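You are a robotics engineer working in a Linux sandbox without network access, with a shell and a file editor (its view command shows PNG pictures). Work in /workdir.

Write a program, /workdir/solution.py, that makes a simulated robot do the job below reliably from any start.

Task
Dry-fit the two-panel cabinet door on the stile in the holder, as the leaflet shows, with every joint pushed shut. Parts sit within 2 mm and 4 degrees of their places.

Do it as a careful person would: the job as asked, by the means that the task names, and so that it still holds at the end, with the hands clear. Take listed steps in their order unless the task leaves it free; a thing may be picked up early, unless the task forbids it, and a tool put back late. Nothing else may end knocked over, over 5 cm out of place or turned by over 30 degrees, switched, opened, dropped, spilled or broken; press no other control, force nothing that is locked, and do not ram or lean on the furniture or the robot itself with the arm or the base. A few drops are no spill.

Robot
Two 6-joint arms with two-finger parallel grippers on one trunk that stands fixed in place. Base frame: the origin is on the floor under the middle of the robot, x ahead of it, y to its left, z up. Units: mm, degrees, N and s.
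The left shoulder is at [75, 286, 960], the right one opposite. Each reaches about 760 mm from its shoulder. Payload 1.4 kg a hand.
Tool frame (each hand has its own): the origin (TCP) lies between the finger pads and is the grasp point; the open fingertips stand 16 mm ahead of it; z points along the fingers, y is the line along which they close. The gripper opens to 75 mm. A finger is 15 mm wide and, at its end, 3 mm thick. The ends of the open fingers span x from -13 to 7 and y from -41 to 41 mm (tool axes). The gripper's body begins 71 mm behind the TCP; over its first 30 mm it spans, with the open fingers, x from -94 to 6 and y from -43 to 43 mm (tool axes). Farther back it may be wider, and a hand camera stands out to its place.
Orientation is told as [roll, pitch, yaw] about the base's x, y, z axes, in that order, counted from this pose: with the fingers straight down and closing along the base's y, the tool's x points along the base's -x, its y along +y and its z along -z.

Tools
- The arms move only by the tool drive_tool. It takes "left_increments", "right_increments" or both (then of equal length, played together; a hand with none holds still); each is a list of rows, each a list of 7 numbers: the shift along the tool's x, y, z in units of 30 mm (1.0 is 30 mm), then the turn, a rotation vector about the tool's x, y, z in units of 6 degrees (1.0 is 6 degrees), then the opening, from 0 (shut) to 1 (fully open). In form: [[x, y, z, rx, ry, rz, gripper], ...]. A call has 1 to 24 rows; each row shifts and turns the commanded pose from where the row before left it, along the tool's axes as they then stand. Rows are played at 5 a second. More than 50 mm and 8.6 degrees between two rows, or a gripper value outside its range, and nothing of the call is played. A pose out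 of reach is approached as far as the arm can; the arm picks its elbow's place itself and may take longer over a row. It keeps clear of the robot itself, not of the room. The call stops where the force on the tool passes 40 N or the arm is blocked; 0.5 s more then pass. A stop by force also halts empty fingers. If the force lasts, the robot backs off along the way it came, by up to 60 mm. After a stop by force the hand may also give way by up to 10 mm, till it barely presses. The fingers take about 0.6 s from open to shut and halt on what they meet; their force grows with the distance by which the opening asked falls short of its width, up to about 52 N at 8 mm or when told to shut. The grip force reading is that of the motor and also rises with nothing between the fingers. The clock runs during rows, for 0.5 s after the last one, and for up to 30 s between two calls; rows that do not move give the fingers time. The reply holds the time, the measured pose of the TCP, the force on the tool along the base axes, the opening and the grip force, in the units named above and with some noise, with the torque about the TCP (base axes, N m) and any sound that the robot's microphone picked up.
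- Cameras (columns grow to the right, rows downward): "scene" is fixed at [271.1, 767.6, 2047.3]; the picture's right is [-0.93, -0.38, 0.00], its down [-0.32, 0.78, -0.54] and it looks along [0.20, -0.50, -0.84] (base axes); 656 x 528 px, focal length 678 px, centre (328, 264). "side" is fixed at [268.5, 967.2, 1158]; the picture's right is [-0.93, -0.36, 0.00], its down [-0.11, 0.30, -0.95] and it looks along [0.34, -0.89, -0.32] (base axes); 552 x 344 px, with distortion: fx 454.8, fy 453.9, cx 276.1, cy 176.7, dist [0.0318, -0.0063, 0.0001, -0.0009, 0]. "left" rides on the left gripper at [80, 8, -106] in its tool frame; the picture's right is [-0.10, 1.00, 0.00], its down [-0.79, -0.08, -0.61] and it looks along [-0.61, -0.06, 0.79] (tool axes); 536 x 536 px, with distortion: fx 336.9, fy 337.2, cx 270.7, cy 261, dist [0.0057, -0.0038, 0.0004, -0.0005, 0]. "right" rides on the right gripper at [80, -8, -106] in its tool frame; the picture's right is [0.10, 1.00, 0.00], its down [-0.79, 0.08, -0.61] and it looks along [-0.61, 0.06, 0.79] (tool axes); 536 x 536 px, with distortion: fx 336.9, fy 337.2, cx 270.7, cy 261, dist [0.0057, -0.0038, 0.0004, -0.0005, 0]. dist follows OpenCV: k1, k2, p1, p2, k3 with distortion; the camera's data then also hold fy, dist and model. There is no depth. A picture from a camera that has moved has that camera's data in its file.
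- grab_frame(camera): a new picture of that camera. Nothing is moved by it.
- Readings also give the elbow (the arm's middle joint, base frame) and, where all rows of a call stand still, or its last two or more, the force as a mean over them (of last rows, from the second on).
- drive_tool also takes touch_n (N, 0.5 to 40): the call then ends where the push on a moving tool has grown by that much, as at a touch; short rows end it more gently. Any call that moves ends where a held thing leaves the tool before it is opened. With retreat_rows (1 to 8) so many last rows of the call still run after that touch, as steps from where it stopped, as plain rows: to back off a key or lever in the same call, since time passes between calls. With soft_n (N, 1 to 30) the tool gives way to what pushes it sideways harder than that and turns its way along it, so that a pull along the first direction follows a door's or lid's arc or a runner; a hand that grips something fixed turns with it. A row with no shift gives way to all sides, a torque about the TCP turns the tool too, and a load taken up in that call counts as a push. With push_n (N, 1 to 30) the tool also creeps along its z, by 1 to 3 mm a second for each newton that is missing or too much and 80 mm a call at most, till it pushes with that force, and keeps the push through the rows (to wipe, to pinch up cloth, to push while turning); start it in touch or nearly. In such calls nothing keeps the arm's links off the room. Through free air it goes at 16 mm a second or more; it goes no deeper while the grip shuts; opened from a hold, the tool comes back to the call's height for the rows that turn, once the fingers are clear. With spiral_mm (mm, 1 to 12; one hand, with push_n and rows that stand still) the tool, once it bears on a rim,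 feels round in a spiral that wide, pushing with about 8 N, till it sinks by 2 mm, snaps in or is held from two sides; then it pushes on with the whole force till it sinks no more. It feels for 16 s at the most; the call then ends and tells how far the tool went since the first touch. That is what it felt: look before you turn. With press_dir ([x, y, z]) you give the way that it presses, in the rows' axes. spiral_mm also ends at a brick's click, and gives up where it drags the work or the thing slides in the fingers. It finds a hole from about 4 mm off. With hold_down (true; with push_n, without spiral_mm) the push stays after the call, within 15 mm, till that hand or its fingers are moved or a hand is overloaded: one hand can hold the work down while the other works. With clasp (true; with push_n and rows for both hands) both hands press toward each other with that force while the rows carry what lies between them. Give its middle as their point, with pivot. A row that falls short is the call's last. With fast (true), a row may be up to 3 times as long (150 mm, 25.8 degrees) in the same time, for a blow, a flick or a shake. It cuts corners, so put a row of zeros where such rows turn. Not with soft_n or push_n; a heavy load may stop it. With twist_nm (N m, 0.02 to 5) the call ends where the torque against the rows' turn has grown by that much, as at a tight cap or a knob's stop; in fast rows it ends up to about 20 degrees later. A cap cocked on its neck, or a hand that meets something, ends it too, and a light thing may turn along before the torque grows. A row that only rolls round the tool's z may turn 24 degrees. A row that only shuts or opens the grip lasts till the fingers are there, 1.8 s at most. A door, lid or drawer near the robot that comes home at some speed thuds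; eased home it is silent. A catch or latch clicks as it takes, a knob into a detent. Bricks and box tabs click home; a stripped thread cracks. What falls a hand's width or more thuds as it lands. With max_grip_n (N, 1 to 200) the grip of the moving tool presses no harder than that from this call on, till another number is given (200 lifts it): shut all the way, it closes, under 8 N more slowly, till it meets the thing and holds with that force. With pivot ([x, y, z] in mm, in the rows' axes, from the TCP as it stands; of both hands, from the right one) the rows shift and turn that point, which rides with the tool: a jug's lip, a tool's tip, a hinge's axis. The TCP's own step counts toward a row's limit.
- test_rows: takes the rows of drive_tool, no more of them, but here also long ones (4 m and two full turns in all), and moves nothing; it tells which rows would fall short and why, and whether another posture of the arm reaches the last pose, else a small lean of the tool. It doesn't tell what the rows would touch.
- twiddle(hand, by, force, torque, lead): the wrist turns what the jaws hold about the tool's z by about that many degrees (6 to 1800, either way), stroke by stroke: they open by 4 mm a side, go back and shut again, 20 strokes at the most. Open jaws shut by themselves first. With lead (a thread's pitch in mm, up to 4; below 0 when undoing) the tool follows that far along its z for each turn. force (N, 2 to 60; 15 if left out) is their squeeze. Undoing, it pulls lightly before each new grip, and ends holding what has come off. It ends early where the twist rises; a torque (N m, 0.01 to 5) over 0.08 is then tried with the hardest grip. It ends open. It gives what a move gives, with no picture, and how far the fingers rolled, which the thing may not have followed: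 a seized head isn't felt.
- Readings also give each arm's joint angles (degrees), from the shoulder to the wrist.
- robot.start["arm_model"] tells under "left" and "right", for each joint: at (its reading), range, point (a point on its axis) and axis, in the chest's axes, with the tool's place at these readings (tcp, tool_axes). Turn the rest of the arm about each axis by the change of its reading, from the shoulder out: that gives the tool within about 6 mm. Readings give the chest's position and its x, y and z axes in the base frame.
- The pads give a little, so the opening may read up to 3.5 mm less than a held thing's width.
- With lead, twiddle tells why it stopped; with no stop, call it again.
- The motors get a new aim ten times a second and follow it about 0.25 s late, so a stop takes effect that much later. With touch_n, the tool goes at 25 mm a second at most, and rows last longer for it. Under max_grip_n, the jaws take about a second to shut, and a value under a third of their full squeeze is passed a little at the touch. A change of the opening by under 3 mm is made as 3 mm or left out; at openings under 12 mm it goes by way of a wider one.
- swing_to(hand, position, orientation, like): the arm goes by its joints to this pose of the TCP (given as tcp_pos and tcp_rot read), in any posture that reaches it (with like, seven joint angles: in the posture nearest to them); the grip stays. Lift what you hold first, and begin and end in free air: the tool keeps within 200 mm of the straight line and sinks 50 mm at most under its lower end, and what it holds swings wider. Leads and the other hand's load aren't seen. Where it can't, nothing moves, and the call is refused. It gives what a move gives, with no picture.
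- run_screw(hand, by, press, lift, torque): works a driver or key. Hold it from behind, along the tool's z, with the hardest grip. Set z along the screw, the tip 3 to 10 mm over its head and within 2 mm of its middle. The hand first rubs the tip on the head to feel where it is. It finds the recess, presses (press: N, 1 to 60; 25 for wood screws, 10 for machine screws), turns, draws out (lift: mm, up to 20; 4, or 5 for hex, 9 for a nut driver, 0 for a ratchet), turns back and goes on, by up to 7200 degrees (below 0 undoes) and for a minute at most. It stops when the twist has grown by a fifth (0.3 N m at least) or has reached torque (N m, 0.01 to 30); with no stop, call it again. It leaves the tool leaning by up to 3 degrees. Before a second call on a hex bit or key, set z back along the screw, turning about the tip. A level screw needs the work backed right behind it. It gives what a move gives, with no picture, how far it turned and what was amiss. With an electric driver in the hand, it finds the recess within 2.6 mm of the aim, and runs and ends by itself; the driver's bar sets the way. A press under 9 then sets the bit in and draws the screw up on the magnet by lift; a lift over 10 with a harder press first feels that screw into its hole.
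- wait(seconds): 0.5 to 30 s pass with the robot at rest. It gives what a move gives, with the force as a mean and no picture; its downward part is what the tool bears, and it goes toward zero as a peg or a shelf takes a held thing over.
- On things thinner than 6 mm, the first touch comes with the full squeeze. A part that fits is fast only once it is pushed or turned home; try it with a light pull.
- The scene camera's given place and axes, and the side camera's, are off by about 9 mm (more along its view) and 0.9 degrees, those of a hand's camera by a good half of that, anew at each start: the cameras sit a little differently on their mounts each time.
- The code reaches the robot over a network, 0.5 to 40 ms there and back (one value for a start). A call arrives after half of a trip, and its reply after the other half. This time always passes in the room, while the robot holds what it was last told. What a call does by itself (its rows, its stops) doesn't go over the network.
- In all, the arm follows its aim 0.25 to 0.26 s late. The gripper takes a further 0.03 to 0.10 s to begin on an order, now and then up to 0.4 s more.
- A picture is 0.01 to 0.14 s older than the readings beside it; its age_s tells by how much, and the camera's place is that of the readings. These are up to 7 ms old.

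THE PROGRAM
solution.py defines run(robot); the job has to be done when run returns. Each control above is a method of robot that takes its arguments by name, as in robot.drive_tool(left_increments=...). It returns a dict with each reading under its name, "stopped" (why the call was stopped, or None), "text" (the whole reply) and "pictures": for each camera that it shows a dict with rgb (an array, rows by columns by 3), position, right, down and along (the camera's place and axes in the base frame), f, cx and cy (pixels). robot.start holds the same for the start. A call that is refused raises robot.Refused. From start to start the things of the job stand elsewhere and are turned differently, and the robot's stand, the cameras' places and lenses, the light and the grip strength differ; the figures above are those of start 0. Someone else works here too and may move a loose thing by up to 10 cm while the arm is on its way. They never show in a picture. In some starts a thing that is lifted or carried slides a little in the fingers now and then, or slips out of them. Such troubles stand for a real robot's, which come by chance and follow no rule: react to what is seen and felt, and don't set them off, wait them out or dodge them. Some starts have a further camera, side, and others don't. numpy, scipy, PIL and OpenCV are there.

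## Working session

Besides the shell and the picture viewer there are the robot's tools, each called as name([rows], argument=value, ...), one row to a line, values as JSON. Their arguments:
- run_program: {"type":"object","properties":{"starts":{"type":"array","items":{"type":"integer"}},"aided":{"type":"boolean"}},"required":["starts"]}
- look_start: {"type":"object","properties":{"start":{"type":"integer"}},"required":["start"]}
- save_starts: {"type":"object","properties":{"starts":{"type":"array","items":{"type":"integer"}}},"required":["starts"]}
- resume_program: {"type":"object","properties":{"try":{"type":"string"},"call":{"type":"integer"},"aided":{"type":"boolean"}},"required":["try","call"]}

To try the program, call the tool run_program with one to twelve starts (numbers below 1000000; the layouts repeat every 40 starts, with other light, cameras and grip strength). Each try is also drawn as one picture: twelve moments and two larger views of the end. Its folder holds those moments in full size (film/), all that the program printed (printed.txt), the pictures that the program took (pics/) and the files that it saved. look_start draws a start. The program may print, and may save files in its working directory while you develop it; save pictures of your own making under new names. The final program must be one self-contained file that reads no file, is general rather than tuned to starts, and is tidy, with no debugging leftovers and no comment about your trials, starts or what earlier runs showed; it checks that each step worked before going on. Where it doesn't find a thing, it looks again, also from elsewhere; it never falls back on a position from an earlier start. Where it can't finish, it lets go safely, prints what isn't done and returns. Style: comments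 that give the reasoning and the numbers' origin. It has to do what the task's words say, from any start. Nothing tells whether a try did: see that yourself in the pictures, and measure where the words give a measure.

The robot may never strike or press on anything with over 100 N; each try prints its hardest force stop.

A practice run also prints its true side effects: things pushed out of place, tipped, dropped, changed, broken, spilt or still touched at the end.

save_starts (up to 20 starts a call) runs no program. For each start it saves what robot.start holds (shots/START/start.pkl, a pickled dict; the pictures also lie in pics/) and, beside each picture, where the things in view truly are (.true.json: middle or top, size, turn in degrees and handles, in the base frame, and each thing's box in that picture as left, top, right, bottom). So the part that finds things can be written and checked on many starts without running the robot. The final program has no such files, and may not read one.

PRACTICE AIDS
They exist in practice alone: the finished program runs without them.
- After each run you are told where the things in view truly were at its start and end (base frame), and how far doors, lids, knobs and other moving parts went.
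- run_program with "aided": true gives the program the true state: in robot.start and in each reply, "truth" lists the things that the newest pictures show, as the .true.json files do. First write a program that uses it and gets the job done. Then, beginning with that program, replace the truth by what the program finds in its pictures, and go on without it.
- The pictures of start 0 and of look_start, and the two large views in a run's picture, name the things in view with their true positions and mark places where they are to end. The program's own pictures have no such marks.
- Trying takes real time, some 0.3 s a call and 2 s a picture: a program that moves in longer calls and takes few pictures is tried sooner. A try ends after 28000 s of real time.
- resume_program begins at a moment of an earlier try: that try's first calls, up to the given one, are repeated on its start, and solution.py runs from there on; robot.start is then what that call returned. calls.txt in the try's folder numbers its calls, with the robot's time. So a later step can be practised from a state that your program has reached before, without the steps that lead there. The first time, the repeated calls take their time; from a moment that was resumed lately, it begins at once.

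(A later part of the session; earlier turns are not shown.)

```bash
cd /workdir; cat src/d_hand.py src/e_arm.py
```

```text
# ---------------------------------------------------------------------------
# The robot's own shape and kinematics; side is +1 for the left arm, -1 for the right
# ---------------------------------------------------------------------------

# Joint ranges and link lengths are those of robot.start["arm_model"], without its idle joint.
LOW = np.array([-148, -88, 2, -88, 2, -118.0])
HIGH = np.array([173, 118, 175, 88, 178, 118.0])
UPPER_ARM, FOREARM, ELBOW_CRANK, WRIST = 264.0, 245.0, 60.0, 74.2
TOOL = np.array([44.0, 0, 166])         # from where the last two axes cross to the TCP
OPEN = 75.0
FINGERTIP = np.array([5.0, 1.63, 16])   # the tip's corner nearest the camera, off the pad's face


def links(side, q):
    """The frames after each joint, and lastly the tool's, for angles q (... x 6)."""
    q = np.moveaxis(np.asarray(q, float), -1, 0)
    frames = [pose(rz(-side * q[0]), (60, 300 * side, 960))]
    for R, step in ((ry(q[1]), (20, 0, 0)), (ry(q[2]), (0, 0, UPPER_ARM)),
                    (ry(q[3]), (-ELBOW_CRANK, 0, FOREARM)),
                    (rx(side * (90 - q[4])), (0, 0, WRIST)),
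                    (rz(-side * q[5]), (0, 0, 0)), (EYE, TOOL)):
        frames.append(frames[-1] @ pose(R, step))
    return frames


def forward(side, q):
    return links(side, q)[-1]


def inverse(side, T):
    """The one set of angles for each pose, and how many mm the arm could stretch farther."""
    R = T[..., :3, :3]
    w = T[..., :3, 3] - R @ TOOL - (60, 300 * side, 960)
    heading = np.arctan2(w[..., 1], w[..., 0])
    M = rz(-heading / DEG) @ R
    pitch = (np.arctan2(M[..., 0, 2], M[..., 2, 2]) + 1) % (2 * np.pi) - 1
    out = norm(w[..., :2]) - 20 - WRIST * np.sin(pitch)
    up = w[..., 2] - WRIST * np.cos(pitch)
    fore, span = np.hypot(FOREARM, ELBOW_CRANK), np.hypot(out, up)
    bend = np.arccos(np.clip((span ** 2 - UPPER_ARM ** 2 - fore ** 2) / (2 * UPPER_ARM * fore),
                             -1, 1))
    q2 = np.arctan2(out, up) - np.arctan2(fore * np.sin(bend), UPPER_ARM + fore * np.cos(bend))
    q3 = bend + np.arctan2(ELBOW_CRANK, FOREARM)
    q5 = np.pi / 2 + side * np.arcsin(np.clip(M[..., 1, 2], -1, 1))
    q6 = -side * np.arctan2(M[..., 1, 0], M[..., 1, 1])
    q = np.stack([-side * heading, q2, q3, pitch - q2 - q3, q5, q6], -1)
    return q / DEG, UPPER_ARM + fore - span


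def jacobian(side, q, point):
    """Speed of a point on the tool (mm) and the tool's turn (radians), per radian of each joint."""
    frames = links(side, q)
    ways = (-side * Z, Y, Y, Y, -side * X, -side * Z)
    axes = np.array([f[:3, :3] @ way for f, way in zip(frames, ways)])
    levers = point - np.array([f[:3, 3] for f in frames[:6]])
    return np.vstack([np.cross(axes, levers).T, axes.T])


def camera_mount(side):
    """The hand camera's nominal pose in the tool's frame."""
    u, _, v = np.linalg.svd([[-0.10 * side, -0.79, -0.61], [1, -0.08 * side, -0.06 * side],
                             [0, -0.61, 0.79]])
    return pose(u @ v, (80, 8 * side, -106))


# A finger in slices: z, then from and to along x, then its two faces off the pad's plane.
FINGER = np.array([[16, -6, 5, 0, 3.2], [0, -12, 5.5, 0, 5.5], [-22, -30, 6, 0.5, 13],
                   [-42, -56, 6, 2, 21], [-60, -90, 6, 3, 23]])


@functools.lru_cache(maxsize=None)
def hand_shape(opening):
    """The gripper as it hides things from a camera: two fingers, their rack and the motors."""
    shape = Shape()
    for sign in (-1, 1):
        slices = [corners((x0, sign * (opening / 2 + y0), z), (x1, sign * (opening / 2 + y1), z))
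                  for z, x0, x1, y0, y1 in FINGER]
        for a, b in zip(slices, slices[1:]):
            shape.solid(np.vstack([a, b]))
    shape.solid(corners((-92, -44, -86), (5, 44, -62)))
    return shape.solid(corners((-78, -34, -270), (-10, 34, -86))).done()


def hand_balls():
    """The gripper as it collides: rows of x, y, z, radius and the way it moves as the jaws open.

    All but the fingers are a few mm too big, as they need more leeway than the fingertips.
    """
    balls = []
    for z in (14.4, 11, 7, 3, -2, -8, -15, -23, -32, -42, -52):
        x0, x1, y0, y1 = (np.interp(-z, -FINGER[:, 0], column) for column in FINGER.T[1:])
        r = (y1 - y0) / 2
        for x in np.linspace(x0 + r, x1 - r, 4 if z > -40 else 6):
            balls += [(x, sign * (y0 + r), z, r, sign) for sign in (-1, 1)]
    balls += [(x, y, -75, 17, 0) for x, y in zip(*grid(np.linspace(-80, -8, 5), (-32, -11, 11, 32)))]
    balls += [(-44, 0, z, 36, 0) for z in (-105, -135, -166)] + [(-82, 0, -95, 20, 0)]
    balls += [(x, 0, -125 + x / 10, 9, 0) for x in range(0, 80, 12)]        # the camera's rod
    return np.array(balls + [(86, 0, -114, 24, 0)])                          # the camera


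HAND_BALLS = hand_balls()
FINGER_BALLS = HAND_BALLS[:, 4] != 0
# The rest of the arm: the number of the link, then x, y, z and radius in its frame.
LINK_BALLS = np.array([(1, 0, 0, z, 48) for z in (90, 150, 210, 264)]
                      + [(2, -60, 0, z, 46) for z in (30, 85, 140, 195, 245)]
                      + [(3, -25, 0, 35, 45), (3, -62, 0, 74, 38)])
ARM_RADII = np.concatenate([HAND_BALLS[:, 3], LINK_BALLS[:, 4]])


def hand_centres(T, opening):
    spread = np.asarray(opening)[..., None, None] / 2 * np.outer(HAND_BALLS[:, 4], Y)
    return apply(T, HAND_BALLS[:, :3] + spread)


def box_gaps(centres, radii, T, half):
    """How far balls stay off a box."""
    over = np.abs((centres - T[:3, 3]) @ T[:3, :3]) - half
    return norm(np.maximum(over, 0)) + np.minimum(over.max(-1), 0) - radii


def ball_gap(a, a_radii, b, b_radii):
    """The least gap between two sets of balls, or between stacks of such sets."""
    squares = ((a * a).sum(-1)[..., :, None] + (b * b).sum(-1)[..., None, :]
               - 2 * a @ np.swapaxes(b, -1, -2))
    return (np.sqrt(np.maximum(squares, 0)) - a_radii[:, None] - b_radii).min((-1, -2))


def body_gap(centres, radii, bodies, bench=True):
    """The least gap between each set of balls in a stack and the bodies, up to 60 mm."""
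    gap = np.minimum((centres[..., 2] - TABLE - radii).min(-1) if bench else 60, 60)
    gap = gap + np.zeros(centres.shape[:-2])
    flat, radii = centres.reshape(-1, *centres.shape[-2:]), np.asarray(radii, float)
    for body in bodies if len(flat) else ():
        near = box_gaps(flat, radii, body.T @ shift(*body.shape.middle), body.shape.half)
        sets, balls = np.nonzero(near < gap.reshape(-1, 1))
        for middle, half in body.shape.boxes:
            found = box_gaps(flat[sets, balls], radii[balls], body.T @ shift(*middle), half)
            least = gap.flatten()
            np.minimum.at(least, sets, found)
            gap = least.reshape(gap.shape)
    return gap


# ---------------------------------------------------------------------------
# One arm: where it truly is, and how to make its soft joints go where they should
# ---------------------------------------------------------------------------

# The joints act like springs to their aims (N m a degree) and trail them by their friction
# (degrees); both follow from the torques and lags that the readings show.
STIFFNESS = np.array([80, 80, 80, 10, 10, 10]) * DEG
FRICTION = np.array([0.15, 0.42, 0.12, 0.1, 0.15, 0.15])
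# How far the readings may be off: six joint zeros, the shoulder's pose, the tool's pose.
DOUBT = np.array([1.5, 1.5, 1.5, 4, 2, 2, 25, 22, 10, 1, 1, 1.2, 1.5, 1.5, 1.5, 0.6, 0.6, 0.6])
WOBBLE = np.array([1.0, 1.0, 1.0, 0.25, 0.25, 0.25])     # what that model leaves unexplained
FLEX = np.array([0.3, 0.6, 0.6, 2.5, 1.5, 1.0])          # unread give of the joints under a push


class Setback(Exception):
    """A step went wrong in a way that a fresh look and another attempt may mend."""


class Arm:
    def __init__(self, robot, name):
        self.robot, self.name, self.side = robot, name, 1 if name == "left" else -1
        self.mount = camera_mount(self.side)
        self.error, self.doubt, self.sightings = np.zeros(18), np.diag(DOUBT), []
        self.local = np.eye(4)          # what the newest picture adds to the model
        self.sag = np.zeros(6)          # how far the joints hang behind their aims, less friction
        self.opening, self.squeeze = OPEN, 200
        self.held = self.grasp = None   # the part in the jaws, and the tool's pose in its frame
        self.gripped = 0.0              # the part's width between the jaws
        self.other, self.loaded = None, False
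        self.read(robot.start)
        self.aim = self.q

    def read(self, reply):
        def get(key):
            return np.array(reply[f"{self.name}_{key}"], float)

        roll, pitch, yaw = get("tcp_rot")
        joints = np.delete(get("joint angles"), 2)
        # The pose is told more finely than the angles, but is ambiguous near a stretched arm.
        fine, _ = inverse(self.side, pose(rz(yaw) @ ry(pitch) @ rx(roll) @ DOWN, get("tcp_pos")))
        self.q = fine if np.abs(fine - joints).max() < 0.5 else joints
        self.width, self.force = float(get("grip_width")), get("wrist_force")
        self.carry()

    def slipped(self):
        return self.held and self.width < self.gripped - 4.5

    def carry(self):
        if self.held:
            self.held.T = self.tool() @ inv(self.grasp)

    # -- where the arm is

    def model(self, q, error):
        return (exp6(error[..., 6:12]) @ forward(self.side, q + error[..., :6])
                @ exp6(error[..., 12:]))

    def tool(self, q=None):
        return self.local @ self.model(self.q if q is None else q, self.error)

    def solve(self, T):
        """The readings at which the tool is truly at T, and the leeway (mm) left to the limits."""
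        T = inv(self.local @ exp6(self.error[6:12])) @ T @ inv(exp6(self.error[12:]))
        q, stretch = inverse(self.side, T)
        q = q - self.error[:6]
        return q, np.minimum(stretch, 2 * np.minimum(q - LOW, HIGH - q).min(-1))

    def balls(self, q=None, opening=None):
        q = self.q if q is None else q
        base = self.local @ exp6(self.error[6:12])
        frames = links(self.side, q + self.error[:6])
        rest = np.stack([apply(base @ frames[int(n)], p) for n, *p, _ in LINK_BALLS], -2)
        hand = hand_centres(self.tool(q), self.width if opening is None else opening)
        return np.concatenate([hand, rest], -2)

    def screen(self):
        return Body("hand", hand_shape(round(self.width)), self.tool())

    def camera_doubt(self):
        """The spread of the camera's pose, in its own frame."""
        camera = self.model(self.q, self.error) @ self.mount
        moved = self.model(self.q, self.error + 0.01 * self.doubt.T) @ self.mount
        if self.loaded:
            flexed = self.model(self.q + 0.01 * np.diag(FLEX), self.error) @ self.mount
            moved = np.vstack([moved, flexed])
        spread = log6(inv(camera) @ moved).T / 0.01
        return np.linalg.cholesky(spread @ spread.T + np.diag(WOBBLE ** 2))

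    def learn(self, camera, covariance):
        """Refits the model to all sightings of the camera's true pose, this one included."""
        weight = np.linalg.inv(np.linalg.cholesky(covariance + np.diag(WOBBLE ** 2)))
        self.sightings = self.sightings[:8] + self.sightings[8:][-50:] + [(self.q, camera, weight)]
        q, seen, weights = map(np.array, zip(*self.sightings))

        def misses(error):
            off = log6(inv(self.model(q, error[..., None, :]) @ self.mount) @ seen)
            return (weights @ off[..., None])[..., 0]

        for _ in range(3):
            miss = misses(self.error)
            J = ((misses(self.error + np.diag(0.01 * DOUBT)) - miss) / 0.01).reshape(18, -1).T
            trust = np.repeat(1 / (1 + (miss ** 2).sum(1) / 30), 6)[:, None]
            H = J.T @ (trust * J) + np.eye(18)
            step = np.linalg.solve(H, (trust * J).T @ miss.ravel() + self.error / DOUBT)
            self.error = self.error - DOUBT * step
        self.doubt = DOUBT[:, None] * np.linalg.cholesky(np.linalg.inv(H))

    def fix(self, camera):
        self.local = camera @ inv(self.model(self.q, self.error) @ self.mount)

    # -- moving

    def play(self, aims, **options):
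        """Sends the joints' aims as rows. After a stop the robot aims at where it stands."""
        aims = np.vstack([self.aim, np.clip(aims, LOW, HIGH)])
        poses = forward(self.side, aims)
        steps = log6(inv(poses[:-1]) @ poses[1:])
        pieces = np.maximum(norm(steps[:, :3]) / 48, norm(steps[:, 3:]) / 8.2).astype(int) + 1
        aims = np.vstack([np.linspace(a, b, n + 1)[1:] for a, b, n in zip(aims, aims[1:], pieces)])
        for at in range(0, len(aims), 24):
            poses = forward(self.side, np.vstack([self.aim, aims[at:at + 24]]))
            steps = log6(inv(poses[:-1]) @ poses[1:]) / (30, 30, 30, 6, 6, 6)
            rows = np.column_stack([steps, np.full(len(steps), self.opening / OPEN)])
            reply = self.robot.drive_tool(**{f"{self.name}_increments": rows.tolist()}, **options)
            self.aim = aims[at:at + 24][-1]
            self.read(reply)
            self.other.read(reply)
            if reply["stopped"]:
                self.aim = self.q
                raise Setback(f"the {self.name} arm was stopped: {reply['stopped']}")
            if "out of reach" in reply["text"]:
                self.anchor()

    def anchor(self):
        """Rows only tell steps, so the robot is once told in full the pose that it aims at."""
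        T = forward(self.side, self.q)
        with warnings.catch_warnings():
            warnings.simplefilter("ignore")
            angles = Rotation.from_matrix(T[:3, :3] @ DOWN).as_euler("xyz", degrees=True)
        self.aim = self.q
        with contextlib.suppress(self.robot.Refused):
            self.read(self.robot.swing_to(hand=self.name, position=T[:3, 3].tolist(),
                                          orientation=angles.tolist()))

    def glide(self, aims, speed=30.0, rest=1):
        """Through the given aims at up to `speed` mm a row, starting and ending gently."""
        aims = np.vstack([self.aim, aims])
        fine = np.vstack([np.linspace(a, b, 8, endpoint=False) for a, b in zip(aims, aims[1:])]
                         + [aims[-1]])
        poses = forward(self.side, fine)
        steps = log6(inv(poses[:-1]) @ poses[1:])
        length = np.maximum(norm(steps[:, :3]), 5 * norm(steps[:, 3:])) / speed
        way = np.concatenate([[0], np.cumsum(length + 1e-9)])
        count = int(np.ceil(way[-1] + min(2.0, way[-1])))
        pace = np.minimum(np.minimum(np.arange(count), np.arange(count)[::-1]) + 1, 3)
        marks = np.cumsum(pace) / pace.sum() * way[-1]
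        rows = np.column_stack([np.interp(marks, way, column) for column in fine.T])
        self.play(np.vstack([rows] + [rows[-1]] * rest))

    def lead(self, q, force, point=(0, 0, 8)):
        """How far the aims must be ahead of the joints to exert a force at a point of the tool."""
        J = jacobian(self.side, q + self.error[:6], apply(self.model(q, self.error), point))
        return J[:3].T @ force / 1000 / STIFFNESS

    def aim_for(self, q, before):
        weight = self.lead(q, Z * self.held.kind.weight) if self.held else 0
        return q + self.sag + weight + FRICTION * np.tanh((q - before) / 0.15)

    def through(self, path, speed=30.0, free=True):
        """Takes the joints through a path of readings; in free air the sag is noted."""
        self.glide([self.aim_for(q, before) for q, before in zip(path, [self.q, *path])], speed)
        if free:
            self.sag = np.clip(self.sag + 0.3 * (path[-1] - self.q), -3, 3)

    def straight(self, T):
        """The readings along a straight line from here to T."""
        start = self.tool()
        way = log6(inv(start) @ T)
        count = int(max(norm(way[:3]) / 12, norm(way[3:]) / 4)) + 1
        path, leeway = self.solve(start @ exp6(np.linspace(0, way, count + 1)[1:]))
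        if leeway.min() < -3:
            raise Setback(f"the {self.name} arm does not reach")
        return list(path)

    def move(self, T, speed=12.0, free=True):
        self.through(self.straight(T), speed, free)

    def settle(self, T, within=1.2, tries=4, points=((0, 0, 8),)):
        """Moves to T and nudges until some points of the tool are there: the joints stick and slip."""
        self.move(T)
        goal, _ = self.solve(T)
        for _ in range(tries):
            if norm((apply(self.tool(), points) - apply(T, points)) * (1, 1, 0.5)).max() < within:
                break
            self.glide([self.aim + 0.8 * (goal - self.q)])

    def shove(self, travel, force, point):
        """Pushes straight down through a point of the tool, on something that may give by `travel`.

        The push eases off within the same call, as one that ends under load counts as blocked.
        """
        q, _ = self.solve(shift(z=-np.linspace(0, min(travel, 14), 24)) @ self.tool())
        lead = self.lead(q[-1], -Z, point)
        step = log6(inv(forward(self.side, q[-1])) @ forward(self.side, q[-1] + lead))
        rows = int(force * max(norm(step[:3]) / 40, norm(step[3:]) / 7)) + 1      # to ease off
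        forces = np.interp(range(24), (-1, int(0.6 * rows), 22 - rows, 22),
                           (0, 0.6 * force, force, 2))
        with contextlib.suppress(Setback):
            self.play((q + self.sag + np.outer(forces, lead))[::1 if force > 8 else 2])
        self.glide([self.q + self.sag + lead])

    def relax(self):
        self.glide([self.q + self.sag])

    def jaws(self, opening, squeeze=200):
        self.opening, options = float(np.clip(opening, 0, OPEN)), {}
        if squeeze != self.squeeze:
            self.squeeze = options["max_grip_n"] = squeeze
        self.play([self.aim] * 3, **options)
```

```bash
cd /workdir; cat src/f_parts.py src/g_cell.py
```

```text
# ---------------------------------------------------------------------------
# The parts: how they can be gripped, and where they go
# ---------------------------------------------------------------------------

PINCH = np.array([0, 0, 9.0])           # middle of the fingertips' bearing, in the tool's frame
HALF_TURNS = [pose(R) for R in (EYE, rz(180), rx(180), ry(180))]


def grips(closing, points, approaches, beyond, cost=0.0):
    """Tool poses that close along a part's axis, with the tips `beyond` mm past a point."""
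    return [(pose(np.column_stack([np.cross(y, z), y, z]), p + (beyond - 16) * z), closing, cost)
            for p in np.array(points, float) for z in approaches
            for y in (EYE[closing], -EYE[closing])]


def fan(middle, axis, angles):
    return turn(axis, np.array(angles)) @ middle


class Kind:
    """`flips` leave the part the same; the grasps are given once and repeated for every flip."""

    def __init__(self, shape, weight, flips, grasps, lift=32, leans=(0,)):
        self.shape, self.weight, self.flips = shape, weight, np.array(flips)
        self.lift, self.leans = lift, leans
        radius = shape.half[1]
        x, z = grid(*[np.linspace(radius - h, h - radius, int(np.ceil(h / 9)) + 1)
                      for h in shape.half[::2]])
        self.balls, self.radii = np.column_stack([x, 0 * x, z]), np.full(len(x), radius)
        rows = {tuple((flip @ T).round(1).ravel() + 0.0): (flip @ T, 2 * shape.half[axis], cost)
                for flip in HALF_TURNS for T, axis, cost in grasps}
        T, width, cost = map(np.array, zip(*rows.values()))
        palm = hand_centres(T, width)[:, ~FINGER_BALLS]
        free = box_gaps(palm, HAND_BALLS[~FINGER_BALLS, 3], np.eye(4), shape.half).min(1) > 5
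        self.grasps = Grasps(T[free], width[free], cost[free])

    def flip_between(self, a, b, within):
        """The flip that turns pose a into pose b, to within so many degrees, or None."""
        return next((flip for flip in self.flips if norm(log6(inv(a @ flip) @ b)[3:]) < within), None)


class Grasps:
    def __init__(self, T, width, cost):
        self.T, self.width, self.cost = T, width, cost

    def __getitem__(self, index):
        return Grasps(self.T[index], self.width[index], self.cost[index])


def rail_grasps():
    """Across the width the fingers cross the grooves; along them they could slip in."""
    return (grips(0, [(0, 0, z) for z in (0, 22, 44)], fan(Y, 0, range(-60, 61, 15)), 5)
            + grips(1, [(0, 0, z) for z in (0, 25, 50)], fan(-Z, 1, range(0, 151, 30)), 3, 0.1))


# Weights are those of pine, beech and plywood of these sizes.
TENON_KIND = Kind(TENON, 0.04, HALF_TURNS,
                  grips(0, [(0, 0, 10.5)], fan(-Z, 0, (0, 20, 35, 45, 52, 60, 70, 80, 90)), 6.5)
                  + grips(0, [(0, 0, 10.5)], fan(-Z, 0, (60, 75, 90, 105, 120)), 1.0, 1.0)
                  + grips(1, [(0, 0, 10.5)], fan(-Z, 1, (0, 25, 50, 75)), 4.5, 0.2))
NARROW_KIND = Kind(NARROW_RAIL, 0.5, HALF_TURNS[::2], rail_grasps())
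WIDE_KIND = Kind(WIDE_RAIL, 0.6, HALF_TURNS, rail_grasps())
STILE_KIND = Kind(STILE, 1.5, HALF_TURNS[:2], [
    grasp for x in (0, 32, 60) for grasp in
    grips(1, [(x, 0, 8)], fan(-Z, 1, range(-60, 61, 15)), 2, x / 150)
    + (grips(2, [(x, 0, 0)], fan(Y, 2, range(-45, 46, 15)), 5, x / 150) if x else [])],
    45, (0, 10, 20, 30, 40))
PANEL_KIND = Kind(PANEL, 0.6, HALF_TURNS,
                  grips(1, [(x, 0, 60) for x in (0, 24, 48)], fan(-Z, 1, range(-60, 61, 20)), 3)
                  + grips(1, [(48.5, 0, z) for z in (0, 30, 58)],
                          fan(-X, 1, range(-60, 61, 20)), 3), 40, (0, 10, 20, 30, 40))


class Part(Body):
    shape = property(lambda self: self.kind.shape)      # a closer look may change a rail's kind

    def __init__(self, name, kind, T=np.eye(4), carrier=None):
        self.name, self.kind, self.T, self.carrier, self.examined = name, kind, T, carrier, False
        self.home = carrier and (carrier, inv(carrier.T) @ T)       # its place in its tray


class Seat:
    """A part's place on its host. It goes in straight down, and meets its mates `entry` mm above.

    `joints` are the places along it where it is a push fit. `holds` are the heights at which it
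    may be let go, each with its cost, and `leans` the angles by which the hand may be out of
    line with it where the arm does not reach otherwise. A part with square edges has no lead-in,
    so it comes in tilted by `wedge` degrees.
    """

    def __init__(self, name, kind, host, offset, entry, holds, joints=(), leans=(0,), wedge=0):
        self.name, self.kind, self.host, self.offset = name, kind, host, offset
        self.entry, self.holds, self.joints = entry, holds, joints
        self.leans, self.wedge = leans, wedge
        self.part = None

    @property
    def T(self):
        return (self.host.part if isinstance(self.host, Seat) else self.host).T @ self.offset

    def flip(self, part):
        """How a part that is at least started into this seat is turned in it, or else None."""
        misses = self.misses(part.T)
        if part.kind is self.kind and np.abs(misses[:, :2]).max() < 4 and (
                -4 < misses[:, 2].max() < self.entry - 1):
            return self.kind.flip_between(self.T, part.T, 12)

    def gaps(self, T):
        """How far each joint stands open."""
        ends = self.kind.shape.half[0] * np.array([-1, 1])
        return np.interp(self.joints or [0], ends, self.misses(T)[:, 2])

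    def misses(self, T):
        """How far each end of the lower edge of a part at T is off: along, across and up."""
        half = self.kind.shape.half
        R = inv(self.T)[:3, :3] @ T[:3, :3]
        ends = np.array([(s * half[0], 0, -half[2] * np.sign(self.T[2, 2])) for s in (-1, 1)])
        off = apply(T, ends * np.sign(np.diag(R))) - apply(self.T, ends)
        return off @ np.column_stack([self.T[:3, 0], np.cross(Z, self.T[:3, 0]), Z])


def seats(holder):
    """The leaflet's six steps. A tenon goes in by half its length; the grooves are 8.6 mm deep."""
    def tenon(name, host, offset):
        return Seat(name, TENON_KIND, host, offset, 19.5, [(0, 0), (6, 1.5)], joints=[0])

    places = list(zip(("left", "middle", "right"), MORTISES))
    stile = Seat("lower stile", STILE_KIND, holder, np.eye(4), 30, [(0, 0)],
                 leans=(0, 8, 15, 22, 30), wedge=8)
    rails = [Seat(f"{name} rail", NARROW_KIND if x else WIDE_KIND, stile,
                  pose(rz(180 * (x > 0)), (x, 0, 87.5)), 19.5, [(0, 0)], joints=[0])
             for name, x in places]
    panels = [Seat(f"{name} panel", PANEL_KIND, stile, shift(x, 0, 86), 138.6,
                   [(0, 0), (20, 0.2), (45, 0.5), (80, 1)], leans=(0, 8, 15, 22, 30, 38), wedge=16)
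              for name, x in zip(("left", "right"), BAYS)]
    top = Seat("upper stile", STILE_KIND, stile, pose(rx(180), (0, 0, 175)), 19.5,
               [(0, 0), (15, 0.2)], joints=MORTISES)
    return [stile, *(tenon(f"lower {name} tenon", stile, shift(x, 0, 22.5)) for name, x in places),
            *rails, *panels,
            *(tenon(f"upper {name} tenon", rail, shift(z=65)) for (name, _), rail in zip(places, rails)),
            top]


# ---------------------------------------------------------------------------
# The work cell: what is known of the things, looking at them, and getting past them
# ---------------------------------------------------------------------------

SOFT = 0.5                              # less support than this: not seen where it was expected
PARKED = np.array([-85, 0, 88, 80, 90, 0.0])    # beside the shoulder, hiding none of the bench


def zone(lo, hi):
    middle, half = bounds(corners(lo, hi))
    return Body("zone", block_shape(2 * half), shift(*middle))


class Cell:
    def __init__(self, robot):
        self.robot, self.bodies = robot, []
        self.left, self.right = self.arms = [Arm(robot, name) for name in ("left", "right")]
        self.left.other, self.right.other = self.right, self.left
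        self.rng = np.random.default_rng(1)
        self.holder, self.door = None, []       # door: the parts that are in their seats
        self.seats, self.unseen = [], []
        self.cameras = {}                       # the poses of the room's cameras, once known
        self.missing = []                       # groups of bodies whose place is not known
        self.keep_out = [zone((-150, -460, 0), (160, 460, 850))]        # the robot's own trunk

    @property
    def fixed(self):
        return [self.holder, *self.door]

    def group(self, body):
        """A body by itself, or a tray followed by all that stands in it."""
        tray = body.carrier or body
        return [tray] + [other for other in self.bodies if other.carrier is tray]

    def leaders(self):
        return [body for body in self.bodies if not body.carrier and body not in self.fixed]

    def lose(self, body):
        group = self.group(body)
        group[0].examined = False
        for bodies in (self.bodies, self.door):
            bodies[:] = [other for other in bodies if other not in group]
        self.missing.append(group)

    def open_seats(self):
        return [seat for seat in self.seats if seat.part not in self.door]

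    def seat(self, seat, part, flip):
        """From now on the part counts as a piece of the door, with the axes of its seat."""
        seat.part, part.T, part.examined = part, part.T @ inv(flip), True
        for arm in self.arms:
            if arm.held is part:
                arm.grasp = flip @ arm.grasp
        self.door.append(part)

    def hand_with(self, part):
        return next((arm for arm in self.arms if arm.held is part), None)

    # -- looking

    def picture(self, camera):
        view = View(self.robot.grab_frame(camera=camera)["pictures"][camera])
        view.screens = [arm.screen() for arm in self.arms]
        return view

    def view(self, arm):
        view = self.picture(arm.name)
        view.T = arm.tool() @ arm.mount
        return view

    def look(self, arms, freedoms=(), reach=12, views=None):
        """Fits the hand cameras, and what the freedoms set free, to new pictures.

        Nothing is changed unless every freed body that is in sight was found.
        """
        views = views or [self.view(arm) for arm in arms]
        cameras = [Freedom([view] + [arm.held] * bool(arm.held), view.T, arm.camera_doubt())
                   for arm, view in zip(arms, views)]
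        freed = [body for freedom in freedoms for body in freedom.members]
        fit = Fit(views, list(dict.fromkeys(self.fixed + freed)), self.bodies,
                  [*freedoms, *cameras], reach)
        fit.found = fit.support()[0] > SOFT and fit.support()[1] > 8 and all(
            share > SOFT or length < 5 for share, length in
            (fit.support(freedom.members) for freedom in freedoms))
        if not fit.found:
            fit.place(0 * fit.x)
            return fit
        for arm, view, camera in zip(arms, views, cameras):
            share, length = fit.support(self.fixed, view)
            if share > 0.6 and length > 60 and not arm.loaded:
                arm.learn(view.T, fit.covariance(camera))
            arm.fix(view.T)
        for arm in self.arms:
            if arm.held:
                arm.grasp = inv(arm.held.T) @ arm.tool() if arm.held in freed else arm.grasp
        return fit

    def resting(self, body, mm):
        """A loose thing can slide on the bench; so can a tray, with all that stands in it."""
        group = self.group(body)
        return Freedom(group, pose(EYE, group[0].T[:3, 3]), [mm, mm, 0.4, 0.3, 0.3, mm / 3])

    def loose(self, body, mm):
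        """As above; besides, a part in a tray has some play in it, and a panel may lean."""
        return [self.resting(body, mm)] + [
            Freedom([part], part.T @ shift(z=-part.shape.half[2]), [1, 0.3, 0.3, 2, 0.3, 0.3])
            for part in self.group(body)[1:] if part is body or part.shape is PANEL]

    def rocking(self):
        """The door has about 1 mm of play along the holder, and can lean a little in it."""
        return Freedom(list(self.door), self.holder.T @ shift(z=-22.5),
                       [0.5, 0.25, 0.3, 0.4, 0.1, 0.08])

    @staticmethod
    def in_jaws(arm, mm=2.5, degrees=5.0, tilt=0.8):
        """A gripped part can slide along the pads and turn about the line of closing."""
        return Freedom([arm.held], arm.tool() @ shift(*PINCH), [mm, 0.4, mm, tilt, degrees, tilt])

    # -- getting about

    def obstacles(self, *but):
        """While something tall is missing, all the room that it might take up is kept out of."""
        unseen = any(body.shape is LEAFLET or body.shape is PANEL and body.carrier
                     for group in self.missing for body in group)
        return [body for body in self.bodies + self.keep_out + self.unseen * unseen if body not in but]

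    def gaps(self, arm, q, opening=None, but=()):
        """How far the arm, and what it holds, stays clear of all else in these postures."""
        balls, other = arm.balls(q, opening), arm.other.balls()
        things = self.obstacles(arm.held, *but)
        gap = np.minimum(body_gap(balls, ARM_RADII, things),
                         ball_gap(balls, ARM_RADII, other, ARM_RADII))
        if arm.held:
            kind = arm.held.kind
            part = apply(arm.tool(q) @ inv(arm.grasp), kind.balls)
            own = slice(len(HAND_BALLS), None)
            gap = np.minimum.reduce([
                gap, body_gap(part, kind.radii, things), ball_gap(part, kind.radii, other, ARM_RADII),
                ball_gap(part, kind.radii, balls[..., own, :], ARM_RADII[own])])
        return gap

    def route(self, arm, goal):
        """The shortest clear way over a few likely stops; its legs are only checked when needed."""
        ends = np.array([arm.q, goal])
        tools, end_gaps = arm.tool(ends), self.gaps(arm, ends)

        def clear(q):
            # The soft arm strays by about 10 mm on the way; near the ends less room must do.
            away = norm(arm.tool(q)[:, None, :3, 3] - tools[:, :3, 3])
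            needed = np.minimum((end_gaps - 2 + 0.2 * away).min(1), 16 if arm.sightings else 45)
            return self.gaps(arm, q) > needed

        stops = [shift(back, 0, up) @ tools @ shift(z=out) for back, up, out in
                 ((0, 50, 0), (0, 0, -60), (-40, 110, 0), (-90, 60, 0), (-90, 190, 0))]
        stops, leeway = arm.solve(np.vstack(stops))
        stops = stops[leeway > 2]
        for count in (0, 60, 200):
            share = self.rng.uniform(size=(count, 6))
            extra = ends[0] + share * (ends[1] - ends[0]) + self.rng.normal(size=(count, 6)) * 22
            nodes = np.clip(np.vstack([stops, extra - (0, 15, 0, 0, 0, 0)]), LOW + 4, HIGH - 4)
            nodes[:, 2] = np.maximum(nodes[:, 2], 22)
            nodes = np.vstack([ends, nodes[clear(nodes)]]) if len(nodes) else ends
            length = norm((nodes[:, None] - nodes) * (8, 8, 6, 4, 3, 2)) + 30
            checked = set()
            for _ in range(150):
                total, before = dijkstra(length, indices=1, return_predecessors=True)
                if np.isinf(total[0]):
                    break
                way = [0]
                while way[-1] != 1:
                    way.append(before[way[-1]])
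                for a, b in set(zip(way, way[1:])) - checked:
                    leg = np.linspace(nodes[a], nodes[b], int(length[a, b] / 18) + 2)[1:-1]
                    if not clear(leg).all():
                        length[a, b] = length[b, a] = np.inf
                        break
                    checked.add((a, b))
                else:
                    return list(nodes[way[1:]])
        raise Setback(f"the {arm.name} arm finds no clear way")

    def travel(self, arm, T):
        arm.local = np.eye(4)
        arm.carry()
        goal, leeway = arm.solve(T)
        if leeway < -3:
            raise Setback(f"the {arm.name} arm does not reach")
        arm.through(self.route(arm, np.clip(goal, LOW, HIGH)), 24 if arm.held else 32)

    def park(self, arm):
        if norm(arm.q - PARKED) > 12:
            arm.local = np.eye(4)
            self.travel(arm, arm.tool(PARKED))

    def watch(self, arm, points, avoid=(), across=(), fresh=(), dips=(8, 22, 36, 50, 65),
              ranges=(190, 260, 340)):
        """Takes the arm's camera to where it sees the points, off the other arm's postures `avoid`.

        A line of sight at right angles to the ways `across` is preferred, and a posture unlike the
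        postures `fresh`.
        """
        middle = points.mean(0)
        heading, dip, spin, far = grid(range(-100, 101, 20), dips, range(-90, 91, 45), ranges)
        # The fingers fill the picture's lower half, so the points go 16 degrees above its middle.
        sight = rz(heading) @ ry(dip)
        upside_down = np.array([[0, 0, 1], [1, 0, 0], [0, 1, 0]])
        cameras = pose(sight @ upside_down @ rz(spin) @ rx(-16),
                       middle - far[:, None] * sight[..., 0])
        q, leeway = arm.solve(cameras @ inv(arm.mount))
        cost = far / 200 + np.abs(spin) / 400 + norm(q - arm.q) / 400
        for way in across:
            cost += 1.5 * np.abs(sight[..., 0] @ way)
        for posture in fresh:
            cost += 3 * np.exp(-(norm(q - posture) / 60) ** 2)
        index = np.flatnonzero(leeway > 10)
        index = index[self.gaps(arm, q[index]) > (22 if arm.sightings else 55)]
        other, screens = arm.other, [arm.other.screen()]
        for posture in avoid:
            index = index[ball_gap(arm.balls(q[index]), ARM_RADII, other.balls(posture, OPEN),
                                   ARM_RADII) > 30]
            screens = [Body("hand", screens[0].shape, other.tool(posture))]
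        for i in index:
            local = apply(inv(cameras[i]), points)
            slope = local[:, :2] / np.maximum(local[:, 2:], 1)
            seen = (np.abs(slope) < 0.72).all(1) & (slope[:, 1] < -0.05)
            seen &= first_hit(cameras[i, :3, 3], points, screens) > 1
            cost[i] += 5 * (1 - seen.mean())
        for i in index[np.argsort(cost[index])][:4]:
            try:
                return self.travel(arm, cameras[i] @ inv(arm.mount))
            except Setback:
                continue
        raise Setback(f"the {arm.name} arm finds no place to look from")

    # -- the cameras on the hands

    def find_fingers(self, arm):
        """Locates the camera on its mount from the fingertips, seen dark against the wall."""
        for pitch, heading in ((78, -10), (88, -35), (70, 10), (95, 0)):
            self.travel(arm, pose(rz(heading * arm.side) @ ry(-pitch) @ DOWN,
                                  (450, 300 * arm.side, 1120)))
            mounts = []
            for opening in (45, OPEN):
                arm.jaws(opening)
                mounts.append(mount_from_tips(self.picture(arm.name), arm.side, arm.width))
            if np.abs(log6(inv(mounts[0]) @ mounts[1])).max() < 0.8:
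                arm.mount = mounts[1]
                return
        raise Setback(f"the {arm.name} camera does not show its fingertips")


def mount_from_tips(view, side, width):
    """The camera's pose in the tool's frame that puts both fingertips where the picture has them."""
    view.T = nominal = camera_mount(side)
    tips = np.array([(FINGERTIP + width / 2 * Y) * (1, sign, 1) for sign in (-1, 1)])
    seen = []
    for tip in tips:
        # A window round the tip, enlarged five times and turned so that the tip points up.
        at, beside = view.project(np.array([tip, tip + Y]))
        right = unit(beside - at)
        up = np.array([right[1], -right[0]])
        v, u = np.mgrid[-45:45:0.2, -45:45:0.2]
        where = (at + u[..., None] * right - v[..., None] * up).astype(np.float32)
        grey = cv2.remap(view.channels[..., 0], where, None, cv2.INTER_CUBIC)
        dark = grey < (np.percentile(grey, 3) + np.percentile(grey, 60)) / 2
        top = np.argmax(dark.any(1))
        seen.append(where[top, int(np.flatnonzero(dark[top:top + 7].any(0)).mean()) if dark.any()
                          else 0])

    def misses(x):
        view.T = nominal @ exp6([*x[:3], 0, 0, x[3]])
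        return np.append((view.project(tips) - seen).ravel(), x[3] / 5)

    misses(least_squares(misses, np.zeros(4)).x)
    return view.T
```

```bash
cd /workdir; cat src/h_plan.py src/i_skills.py
```

```text
# ---------------------------------------------------------------------------
# Planning: which hand grips a part how, and whether it has to change hands on its way
# ---------------------------------------------------------------------------

APPROACH = 42.0                         # a grasp is looked at from this far back along the fingers
HANDOVER = 1.0                          # costs are counted in hand-overs


def tipped(T, axis, angle, centre=None):
    """Tool poses turned about an axis through their pinch, or through another centre."""
    R = exp6(np.concatenate([0 * axis, axis * angle], -1))[..., :3, :3]
    centre = apply(T, PINCH) if centre is None else centre
    return pose(R, centre - (R @ centre[..., None])[..., 0]) @ T


def cramp(gap, leeway):
    """What it costs to work close to things, or close to the arm's limits."""
    return np.where((gap > 0.5) & (leeway > 1), 0.7 * np.clip(1 - gap / 8, 0, 1)
                    + 0.6 * np.clip(1 - leeway / 35, 0, 1) ** 2, np.inf)


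def pick_pose(arm, part, grasp, lean):
    """Where the jaws shut. A leaning hand tips the part into line as it grips and lifts."""
    T = part.T @ grasp
    across = unit(T[..., :3, 1] * (1, 1, 0))
    outward = np.sign((across * (T[..., :3, 3] - (60, 300 * arm.side, 0))).sum(-1, keepdims=True))
    return tipped(T, np.cross(across * outward, Z), lean)


def pick_opening(width, lean):
    return np.minimum(width + 20 + lean / 2, OPEN)


def pick_options(cell, arm, part):
    """The cost of each grasp for taking the part from where it rests, and the lean it needs."""
    grasps = part.kind.grasps
    best, leans = np.full(len(grasps.T), np.inf), np.zeros(len(grasps.T))
    for lean in part.kind.leans:
        T = pick_pose(arm, part, grasps.T, lean)
        q, leeway = arm.solve(np.array([T, T @ shift(z=-APPROACH / 2), T @ shift(z=-APPROACH),
                                        shift(z=part.kind.lift) @ T]))
        leeway, cost = leeway.min(0), grasps.cost + (lean / 25) ** 2
        i = np.flatnonzero((leeway > 1) & (cost < best))
        balls = arm.balls(q[:3, i], pick_opening(grasps.width[i], lean))
        cost = cost[i] + cramp(body_gap(balls, ARM_RADII, cell.obstacles()).min(0), leeway[i])
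        leans[i[cost < best[i]]] = lean
        best[i] = np.minimum(best[i], cost)
    return best, leans


class Fitting:
    """One way to put a part into its seat: turned by a flip, with the hand leaning forward."""

    def __init__(self, seat, flip, lean, hold):
        self.seat, self.flip, self.lean, self.hold = seat, flip, lean, hold
        self.tilt = max(lean, seat.wedge)       # of the part as it arrives

    def tool(self, grasp, height, tilt, beyond=0.0):
        """The tool's pose with the part above its seat, tilted toward the robot about its foot.

        The foot is the near lower edge, `beyond` mm farther from the robot than in the seat. Below
        a tilt of `lean` the hand turns no more, and the part has to turn between the fingers.
        """
        T, half = self.seat.T, self.seat.kind.shape.half
        axis = T[:3, 0] * -np.sign(T[1, 0])
        away = np.cross(Z, axis)
        T = pose(EYE, Z * height + away * beyond) @ T
        foot = T[:3, 3] - Z * half[2] - away * half[1]
        return tipped(tipped(T @ self.flip @ grasp, axis, tilt, foot), axis, max(self.lean - tilt, 0))


def seat_options(cell, arm, part, seat, grasps):
    """The cost of each grasp for fitting the part, and the way that it would be fitted."""
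    best, ways = np.full(len(grasps.T), np.inf), np.full(len(grasps.T), None)
    things = cell.obstacles(part)
    for lean, flip, (hold, extra) in itertools.product(seat.leans, part.kind.flips, seat.holds):
        way = Fitting(seat, flip, lean, hold)
        cost = grasps.cost + extra + (lean / 18) ** 2
        i = np.flatnonzero(cost < best)
        G = grasps.T[i]
        last = way.tool(G, hold, 0)
        q, leeway = arm.solve(np.array([last, last @ shift(z=-25), way.tool(G, seat.entry - 2, 0),
                                        way.tool(G, seat.entry + 10, way.tilt)]))
        leeway = leeway.min(0)
        i, q, leeway = i[leeway > 1], q[:, leeway > 1], leeway[leeway > 1]
        gap = body_gap(arm.balls(q, grasps.width[i] + 6), ARM_RADII, things).min(0)
        cost = cost[i] + cramp(gap, leeway)
        ways[i[cost < best[i]]] = way
        best[i] = np.minimum(best[i], cost)
    return best, ways


class Meetings:
    """Random poses of a part in the air over the bench, where both hands may reach it."""

    def __init__(self, cell, part):
        self.cell, self.part, count = cell, part, 700
        x = max(cell.holder.T[0, 3] - 150, 390)
        self.T = pose(Rotation.random(count, random_state=cell.rng).as_matrix(),
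                      cell.rng.uniform((x - 30, -70, 860), (x + 40, 70, 1080), (count, 3)))

    def reached(self, arm, grasps):
        return arm.solve(self.T @ grasps.T[:, None])[1] > 20

    def costs(self, giver, given, taken):
        """For every pair of a grasp of the giver and one of the other hand."""
        chances = self.reached(giver, given) @ self.reached(giver.other, taken).T.astype(float)
        cost = np.full(chances.shape, np.inf)
        holding = hand_centres(given.T, given.width + 6)
        taking = hand_centres(taken.T, pick_opening(taken.width, 0) - 6)
        for i, row in enumerate(chances):
            j = np.flatnonzero(row > 1)
            gap = ball_gap(holding[i], HAND_BALLS[:, 3], taking[j], HAND_BALLS[:, 3])
            cost[i, j] = np.where(gap > 4, HANDOVER + 1 / row[j] + np.clip(1 - gap / 16, 0, 1),
                                  np.inf)
        return cost

    def best(self, giver, given, taken):
        """The part's pose at which one pair of grasps has the most room, or None."""
        taker, kind, things = giver.other, self.part.kind, self.cell.obstacles(self.part)
        backs = shift(z=np.array([0, -APPROACH / 2, -APPROACH]))[:, None]
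        (a, a_leeway), (b, b_leeway) = (arm.solve(self.T @ G.T @ backs)
                                        for arm, G in ((giver, given), (taker, taken)))
        leeway = np.minimum(a_leeway, b_leeway).min(0)
        i = np.flatnonzero(leeway > 8)
        a, b = giver.balls(a[:, i], given.width + 8), taker.balls(b[:, i], taken.width + 14)
        part, arms = apply(self.T[i], kind.balls), slice(len(HAND_BALLS), None)
        room = np.minimum.reduce([
            body_gap(a, ARM_RADII, things).min(0), body_gap(b, ARM_RADII, things).min(0),
            body_gap(part, kind.radii, things),
            *(ball_gap(p[0][:, arms], ARM_RADII[arms], q[0], ARM_RADII) for p, q in ((a, b), (b, a))),
            *(ball_gap(p[0][:, arms], ARM_RADII[arms], part, kind.radii) for p in (a, b))])
        hands = np.minimum(ball_gap(a[0], ARM_RADII, b, ARM_RADII),
                           ball_gap(a, ARM_RADII, b[0], ARM_RADII)).min(0)
        cost = self.T[i, 2, 3] / 200 - np.minimum(room, 45) / 30 - np.minimum(leeway[i], 50) / 50
        cost[(room < 18) | (hands < 2)] = np.inf
        return self.T[i[cost.argmin()]] if np.isfinite(cost).any() else None


def cheapest(cost, count):
    index = np.argsort(cost)[:count]
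    return index[np.isfinite(cost[index])]


class Plan:
    """The cheapest chain of grasps from where a part is into its seat; only its start is kept.

    `arm` has or takes the part by `grasp` (leaning by `lean`). It then fits it in the `way`
    given, or else passes it on at the pose `meeting` to the other hand's grasp `taken`.
    """

    def __init__(self, cell, part, seat):
        self.part, grasps, self.cost = part, part.kind.grasps, np.inf
        self.way = self.meeting = None
        ends = {arm: seat_options(cell, arm, part, seat, grasps) for arm in cell.arms}
        holder = cell.hand_with(part)
        if holder:
            held = Grasps(holder.grasp[None], np.array([holder.width]), np.zeros(1))
            starts = {holder: (held, np.zeros(1), np.zeros(1))}
        else:
            starts = {arm: (grasps, *pick_options(cell, arm, part)) for arm in cell.arms}
        for arm, (first, cost, leans) in starts.items():
            end, ways = seat_options(cell, arm, part, seat, first) if holder else ends[arm]
            i = np.argmin(cost + end)
            if cost[i] + end[i] < self.cost:
                self.cost, self.way = cost[i] + end[i], ways[i]
                self.arm, self.grasp, self.lean = arm, first[i], leans[i]
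        meetings = Meetings(cell, part)
        for twice, (arm, (first, cost, leans)) in itertools.product((0, 1), starts.items()):
            end = ends[arm if twice else arm.other][0]
            if cost.min() + end.min() + (1 + twice) * HANDOVER >= self.cost:
                continue
            i, k = cheapest(cost, 12 if twice else 36), cheapest(end, 16 if twice else 48)
            if twice:
                j = np.arange(len(grasps.T))
                back = meetings.costs(arm, grasps[k], grasps).T + end[k]
            else:
                j, back = k, end[k, None]
            there = cost[i, None] + meetings.costs(arm, first[i], grasps[j]) + grasps.cost[j]
            for _ in range(25):
                total = there + back.min(1)
                a, b = np.unravel_index(total.argmin(), total.shape)
                c = back[b].argmin()
                if total[a, b] >= self.cost:
                    break
                if twice and meetings.best(arm.other, grasps[j[b]], grasps[k[c]]) is None:
                    back[b, c] = np.inf
                elif (meeting := meetings.best(arm, first[i[a]], grasps[j[b]])) is None:
                    there[a, b] = np.inf
                else:
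                    self.cost, self.way, self.meeting = total[a, b], None, meeting
                    self.arm, self.grasp, self.lean = arm, first[i[a]], leans[i[a]]
                    self.taken = grasps[j[b]]


# ---------------------------------------------------------------------------
# Taking a part, and passing it from hand to hand
# ---------------------------------------------------------------------------

HINGE = 6                               # a pinch (N) that still lets a part turn out of line


def clamp(arm, part, width, squeeze=200):
    """Shuts the jaws and, if they close on the part, notes how it must now lie between them."""
    before = part.T
    arm.jaws(0, squeeze)
    if not -4.5 < arm.width - width < (2.5 if squeeze > HINGE else 12):
        raise Setback(f"the jaws did not close on the {part.name}")
    grasp = inv(before) @ arm.tool()
    closing = grasp[:3, 1]
    axis = EYE[np.abs(closing).argmax()] * np.sign(closing[np.abs(closing).argmax()])
    grasp = tipped(grasp, unit(np.cross(closing, axis)), angle_between(closing, axis))
    grasp[:3, 3] -= axis * (axis @ grasp[:3, 3])
    arm.other.held, part.carrier, part.examined = None, None, False
    arm.held, arm.grasp, arm.gripped = part, grasp, width


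def close_in(cell, arm, goal, freedoms):
    """Brings the open jaws round a part in two stages, each after a look."""
    for stop, mm, reach in ((APPROACH / 2, 8, 30), (0, 2, 10)):
        if not cell.look([arm], freedoms(mm), reach).found:
            raise Setback("the part is not where it was")
        off = log6(inv(goal()) @ arm.tool())[:3]
        if norm(off[:2]) > 3:
            arm.move(goal() @ shift(z=off[2]))
        arm.settle(goal() @ shift(z=-stop))


def take(cell, plan, part):
    arm, grasp = plan.arm, plan.grasp

    def goal():
        return pick_pose(arm, part, grasp.T, plan.lean)

    cell.park(arm.other)
    arm.jaws(pick_opening(grasp.width, plan.lean))
    cell.travel(arm, goal() @ shift(z=-APPROACH))
    cell.group(part)[0].examined = False        # until the close look has borne it out
    close_in(cell, arm, goal, lambda mm: cell.loose(part, mm))
    cell.group(part)[0].examined = True
    # A leaning hand must not force a part round while it is still in its slot.
    lifted, gentle = shift(z=part.kind.lift) @ goal(), plan.lean and part.carrier
    clamp(arm, part, grasp.width, HINGE if gentle else 200)
    say('clamped', arm.width, log6(inv(grasp.T) @ arm.grasp))
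    arm.move(lifted, free=False)
    if gentle:
        arm.jaws(0)
    cell.look([arm], [cell.in_jaws(arm)], 20)


def hand_over(cell, plan, part):
    giver, taker, taken = plan.arm, plan.arm.other, plan.taken
    if ball_gap(giver.balls(giver.solve(plan.meeting @ giver.grasp)[0]), ARM_RADII,
                taker.balls(), ARM_RADII) < 60:
        cell.park(taker)
    cell.travel(giver, plan.meeting @ giver.grasp)
    taker.jaws(pick_opening(taken.width, 0) - 4)
    cell.travel(taker, part.T @ taken.T @ shift(z=-APPROACH))
    close_in(cell, taker, lambda: part.T @ taken.T, lambda mm: [in_space(part, mm, mm / 2)])
    clamp(taker, part, taken.width)
    giver.jaws(giver.width + 16)
    giver.move(giver.tool() @ shift(z=-APPROACH))
    cell.look([taker], [cell.in_jaws(taker)], 20)


def put_down(cell, arm):
    """Lays the held part on a free spot of the bench, as flat as the grasp allows."""
    part, count = arm.held, 3000
    R = (rz(cell.rng.uniform(0, 360, count)) @ rx(15 * cell.rng.integers(24, size=count))
         @ ry(90 * cell.rng.integers(4, size=count)))
    places = cell.holder.T[:3, 3] + cell.rng.uniform((-190, -500, 0), (100, 500, 0), (count, 3))
    places[:, 2] = TABLE + np.abs(R[:, 2]) @ part.shape.half
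    T = pose(R, places)
    q, leeway = arm.solve(np.array([T, shift(z=30) @ T]) @ arm.grasp)
    i = np.flatnonzero(leeway.min(0) > 5)
    room = body_gap(apply(T[i], part.kind.balls), part.kind.radii, cell.obstacles(part), bench=False)
    gap = body_gap(arm.balls(q[0, i], arm.width + 14), ARM_RADII, cell.obstacles(part))
    cost = places[i, 2] / 5 - room / 20 + cramp(np.minimum(gap, room - 8), leeway.min(0)[i])
    if not np.isfinite(cost).any():
        raise Setback(f"there is no room to put the {part.name} down")
    goal = T[i[cost.argmin()]] @ arm.grasp
    cell.park(arm.other)
    cell.travel(arm, shift(z=30) @ goal)
    arm.move(shift(z=-2) @ goal, speed=4, free=False)
    let_go(arm)


def let_go(arm):
    arm.relax()
    arm.held = None
    arm.jaws(arm.width + 14)
    arm.move(arm.tool() @ shift(z=-32), free=False)
```

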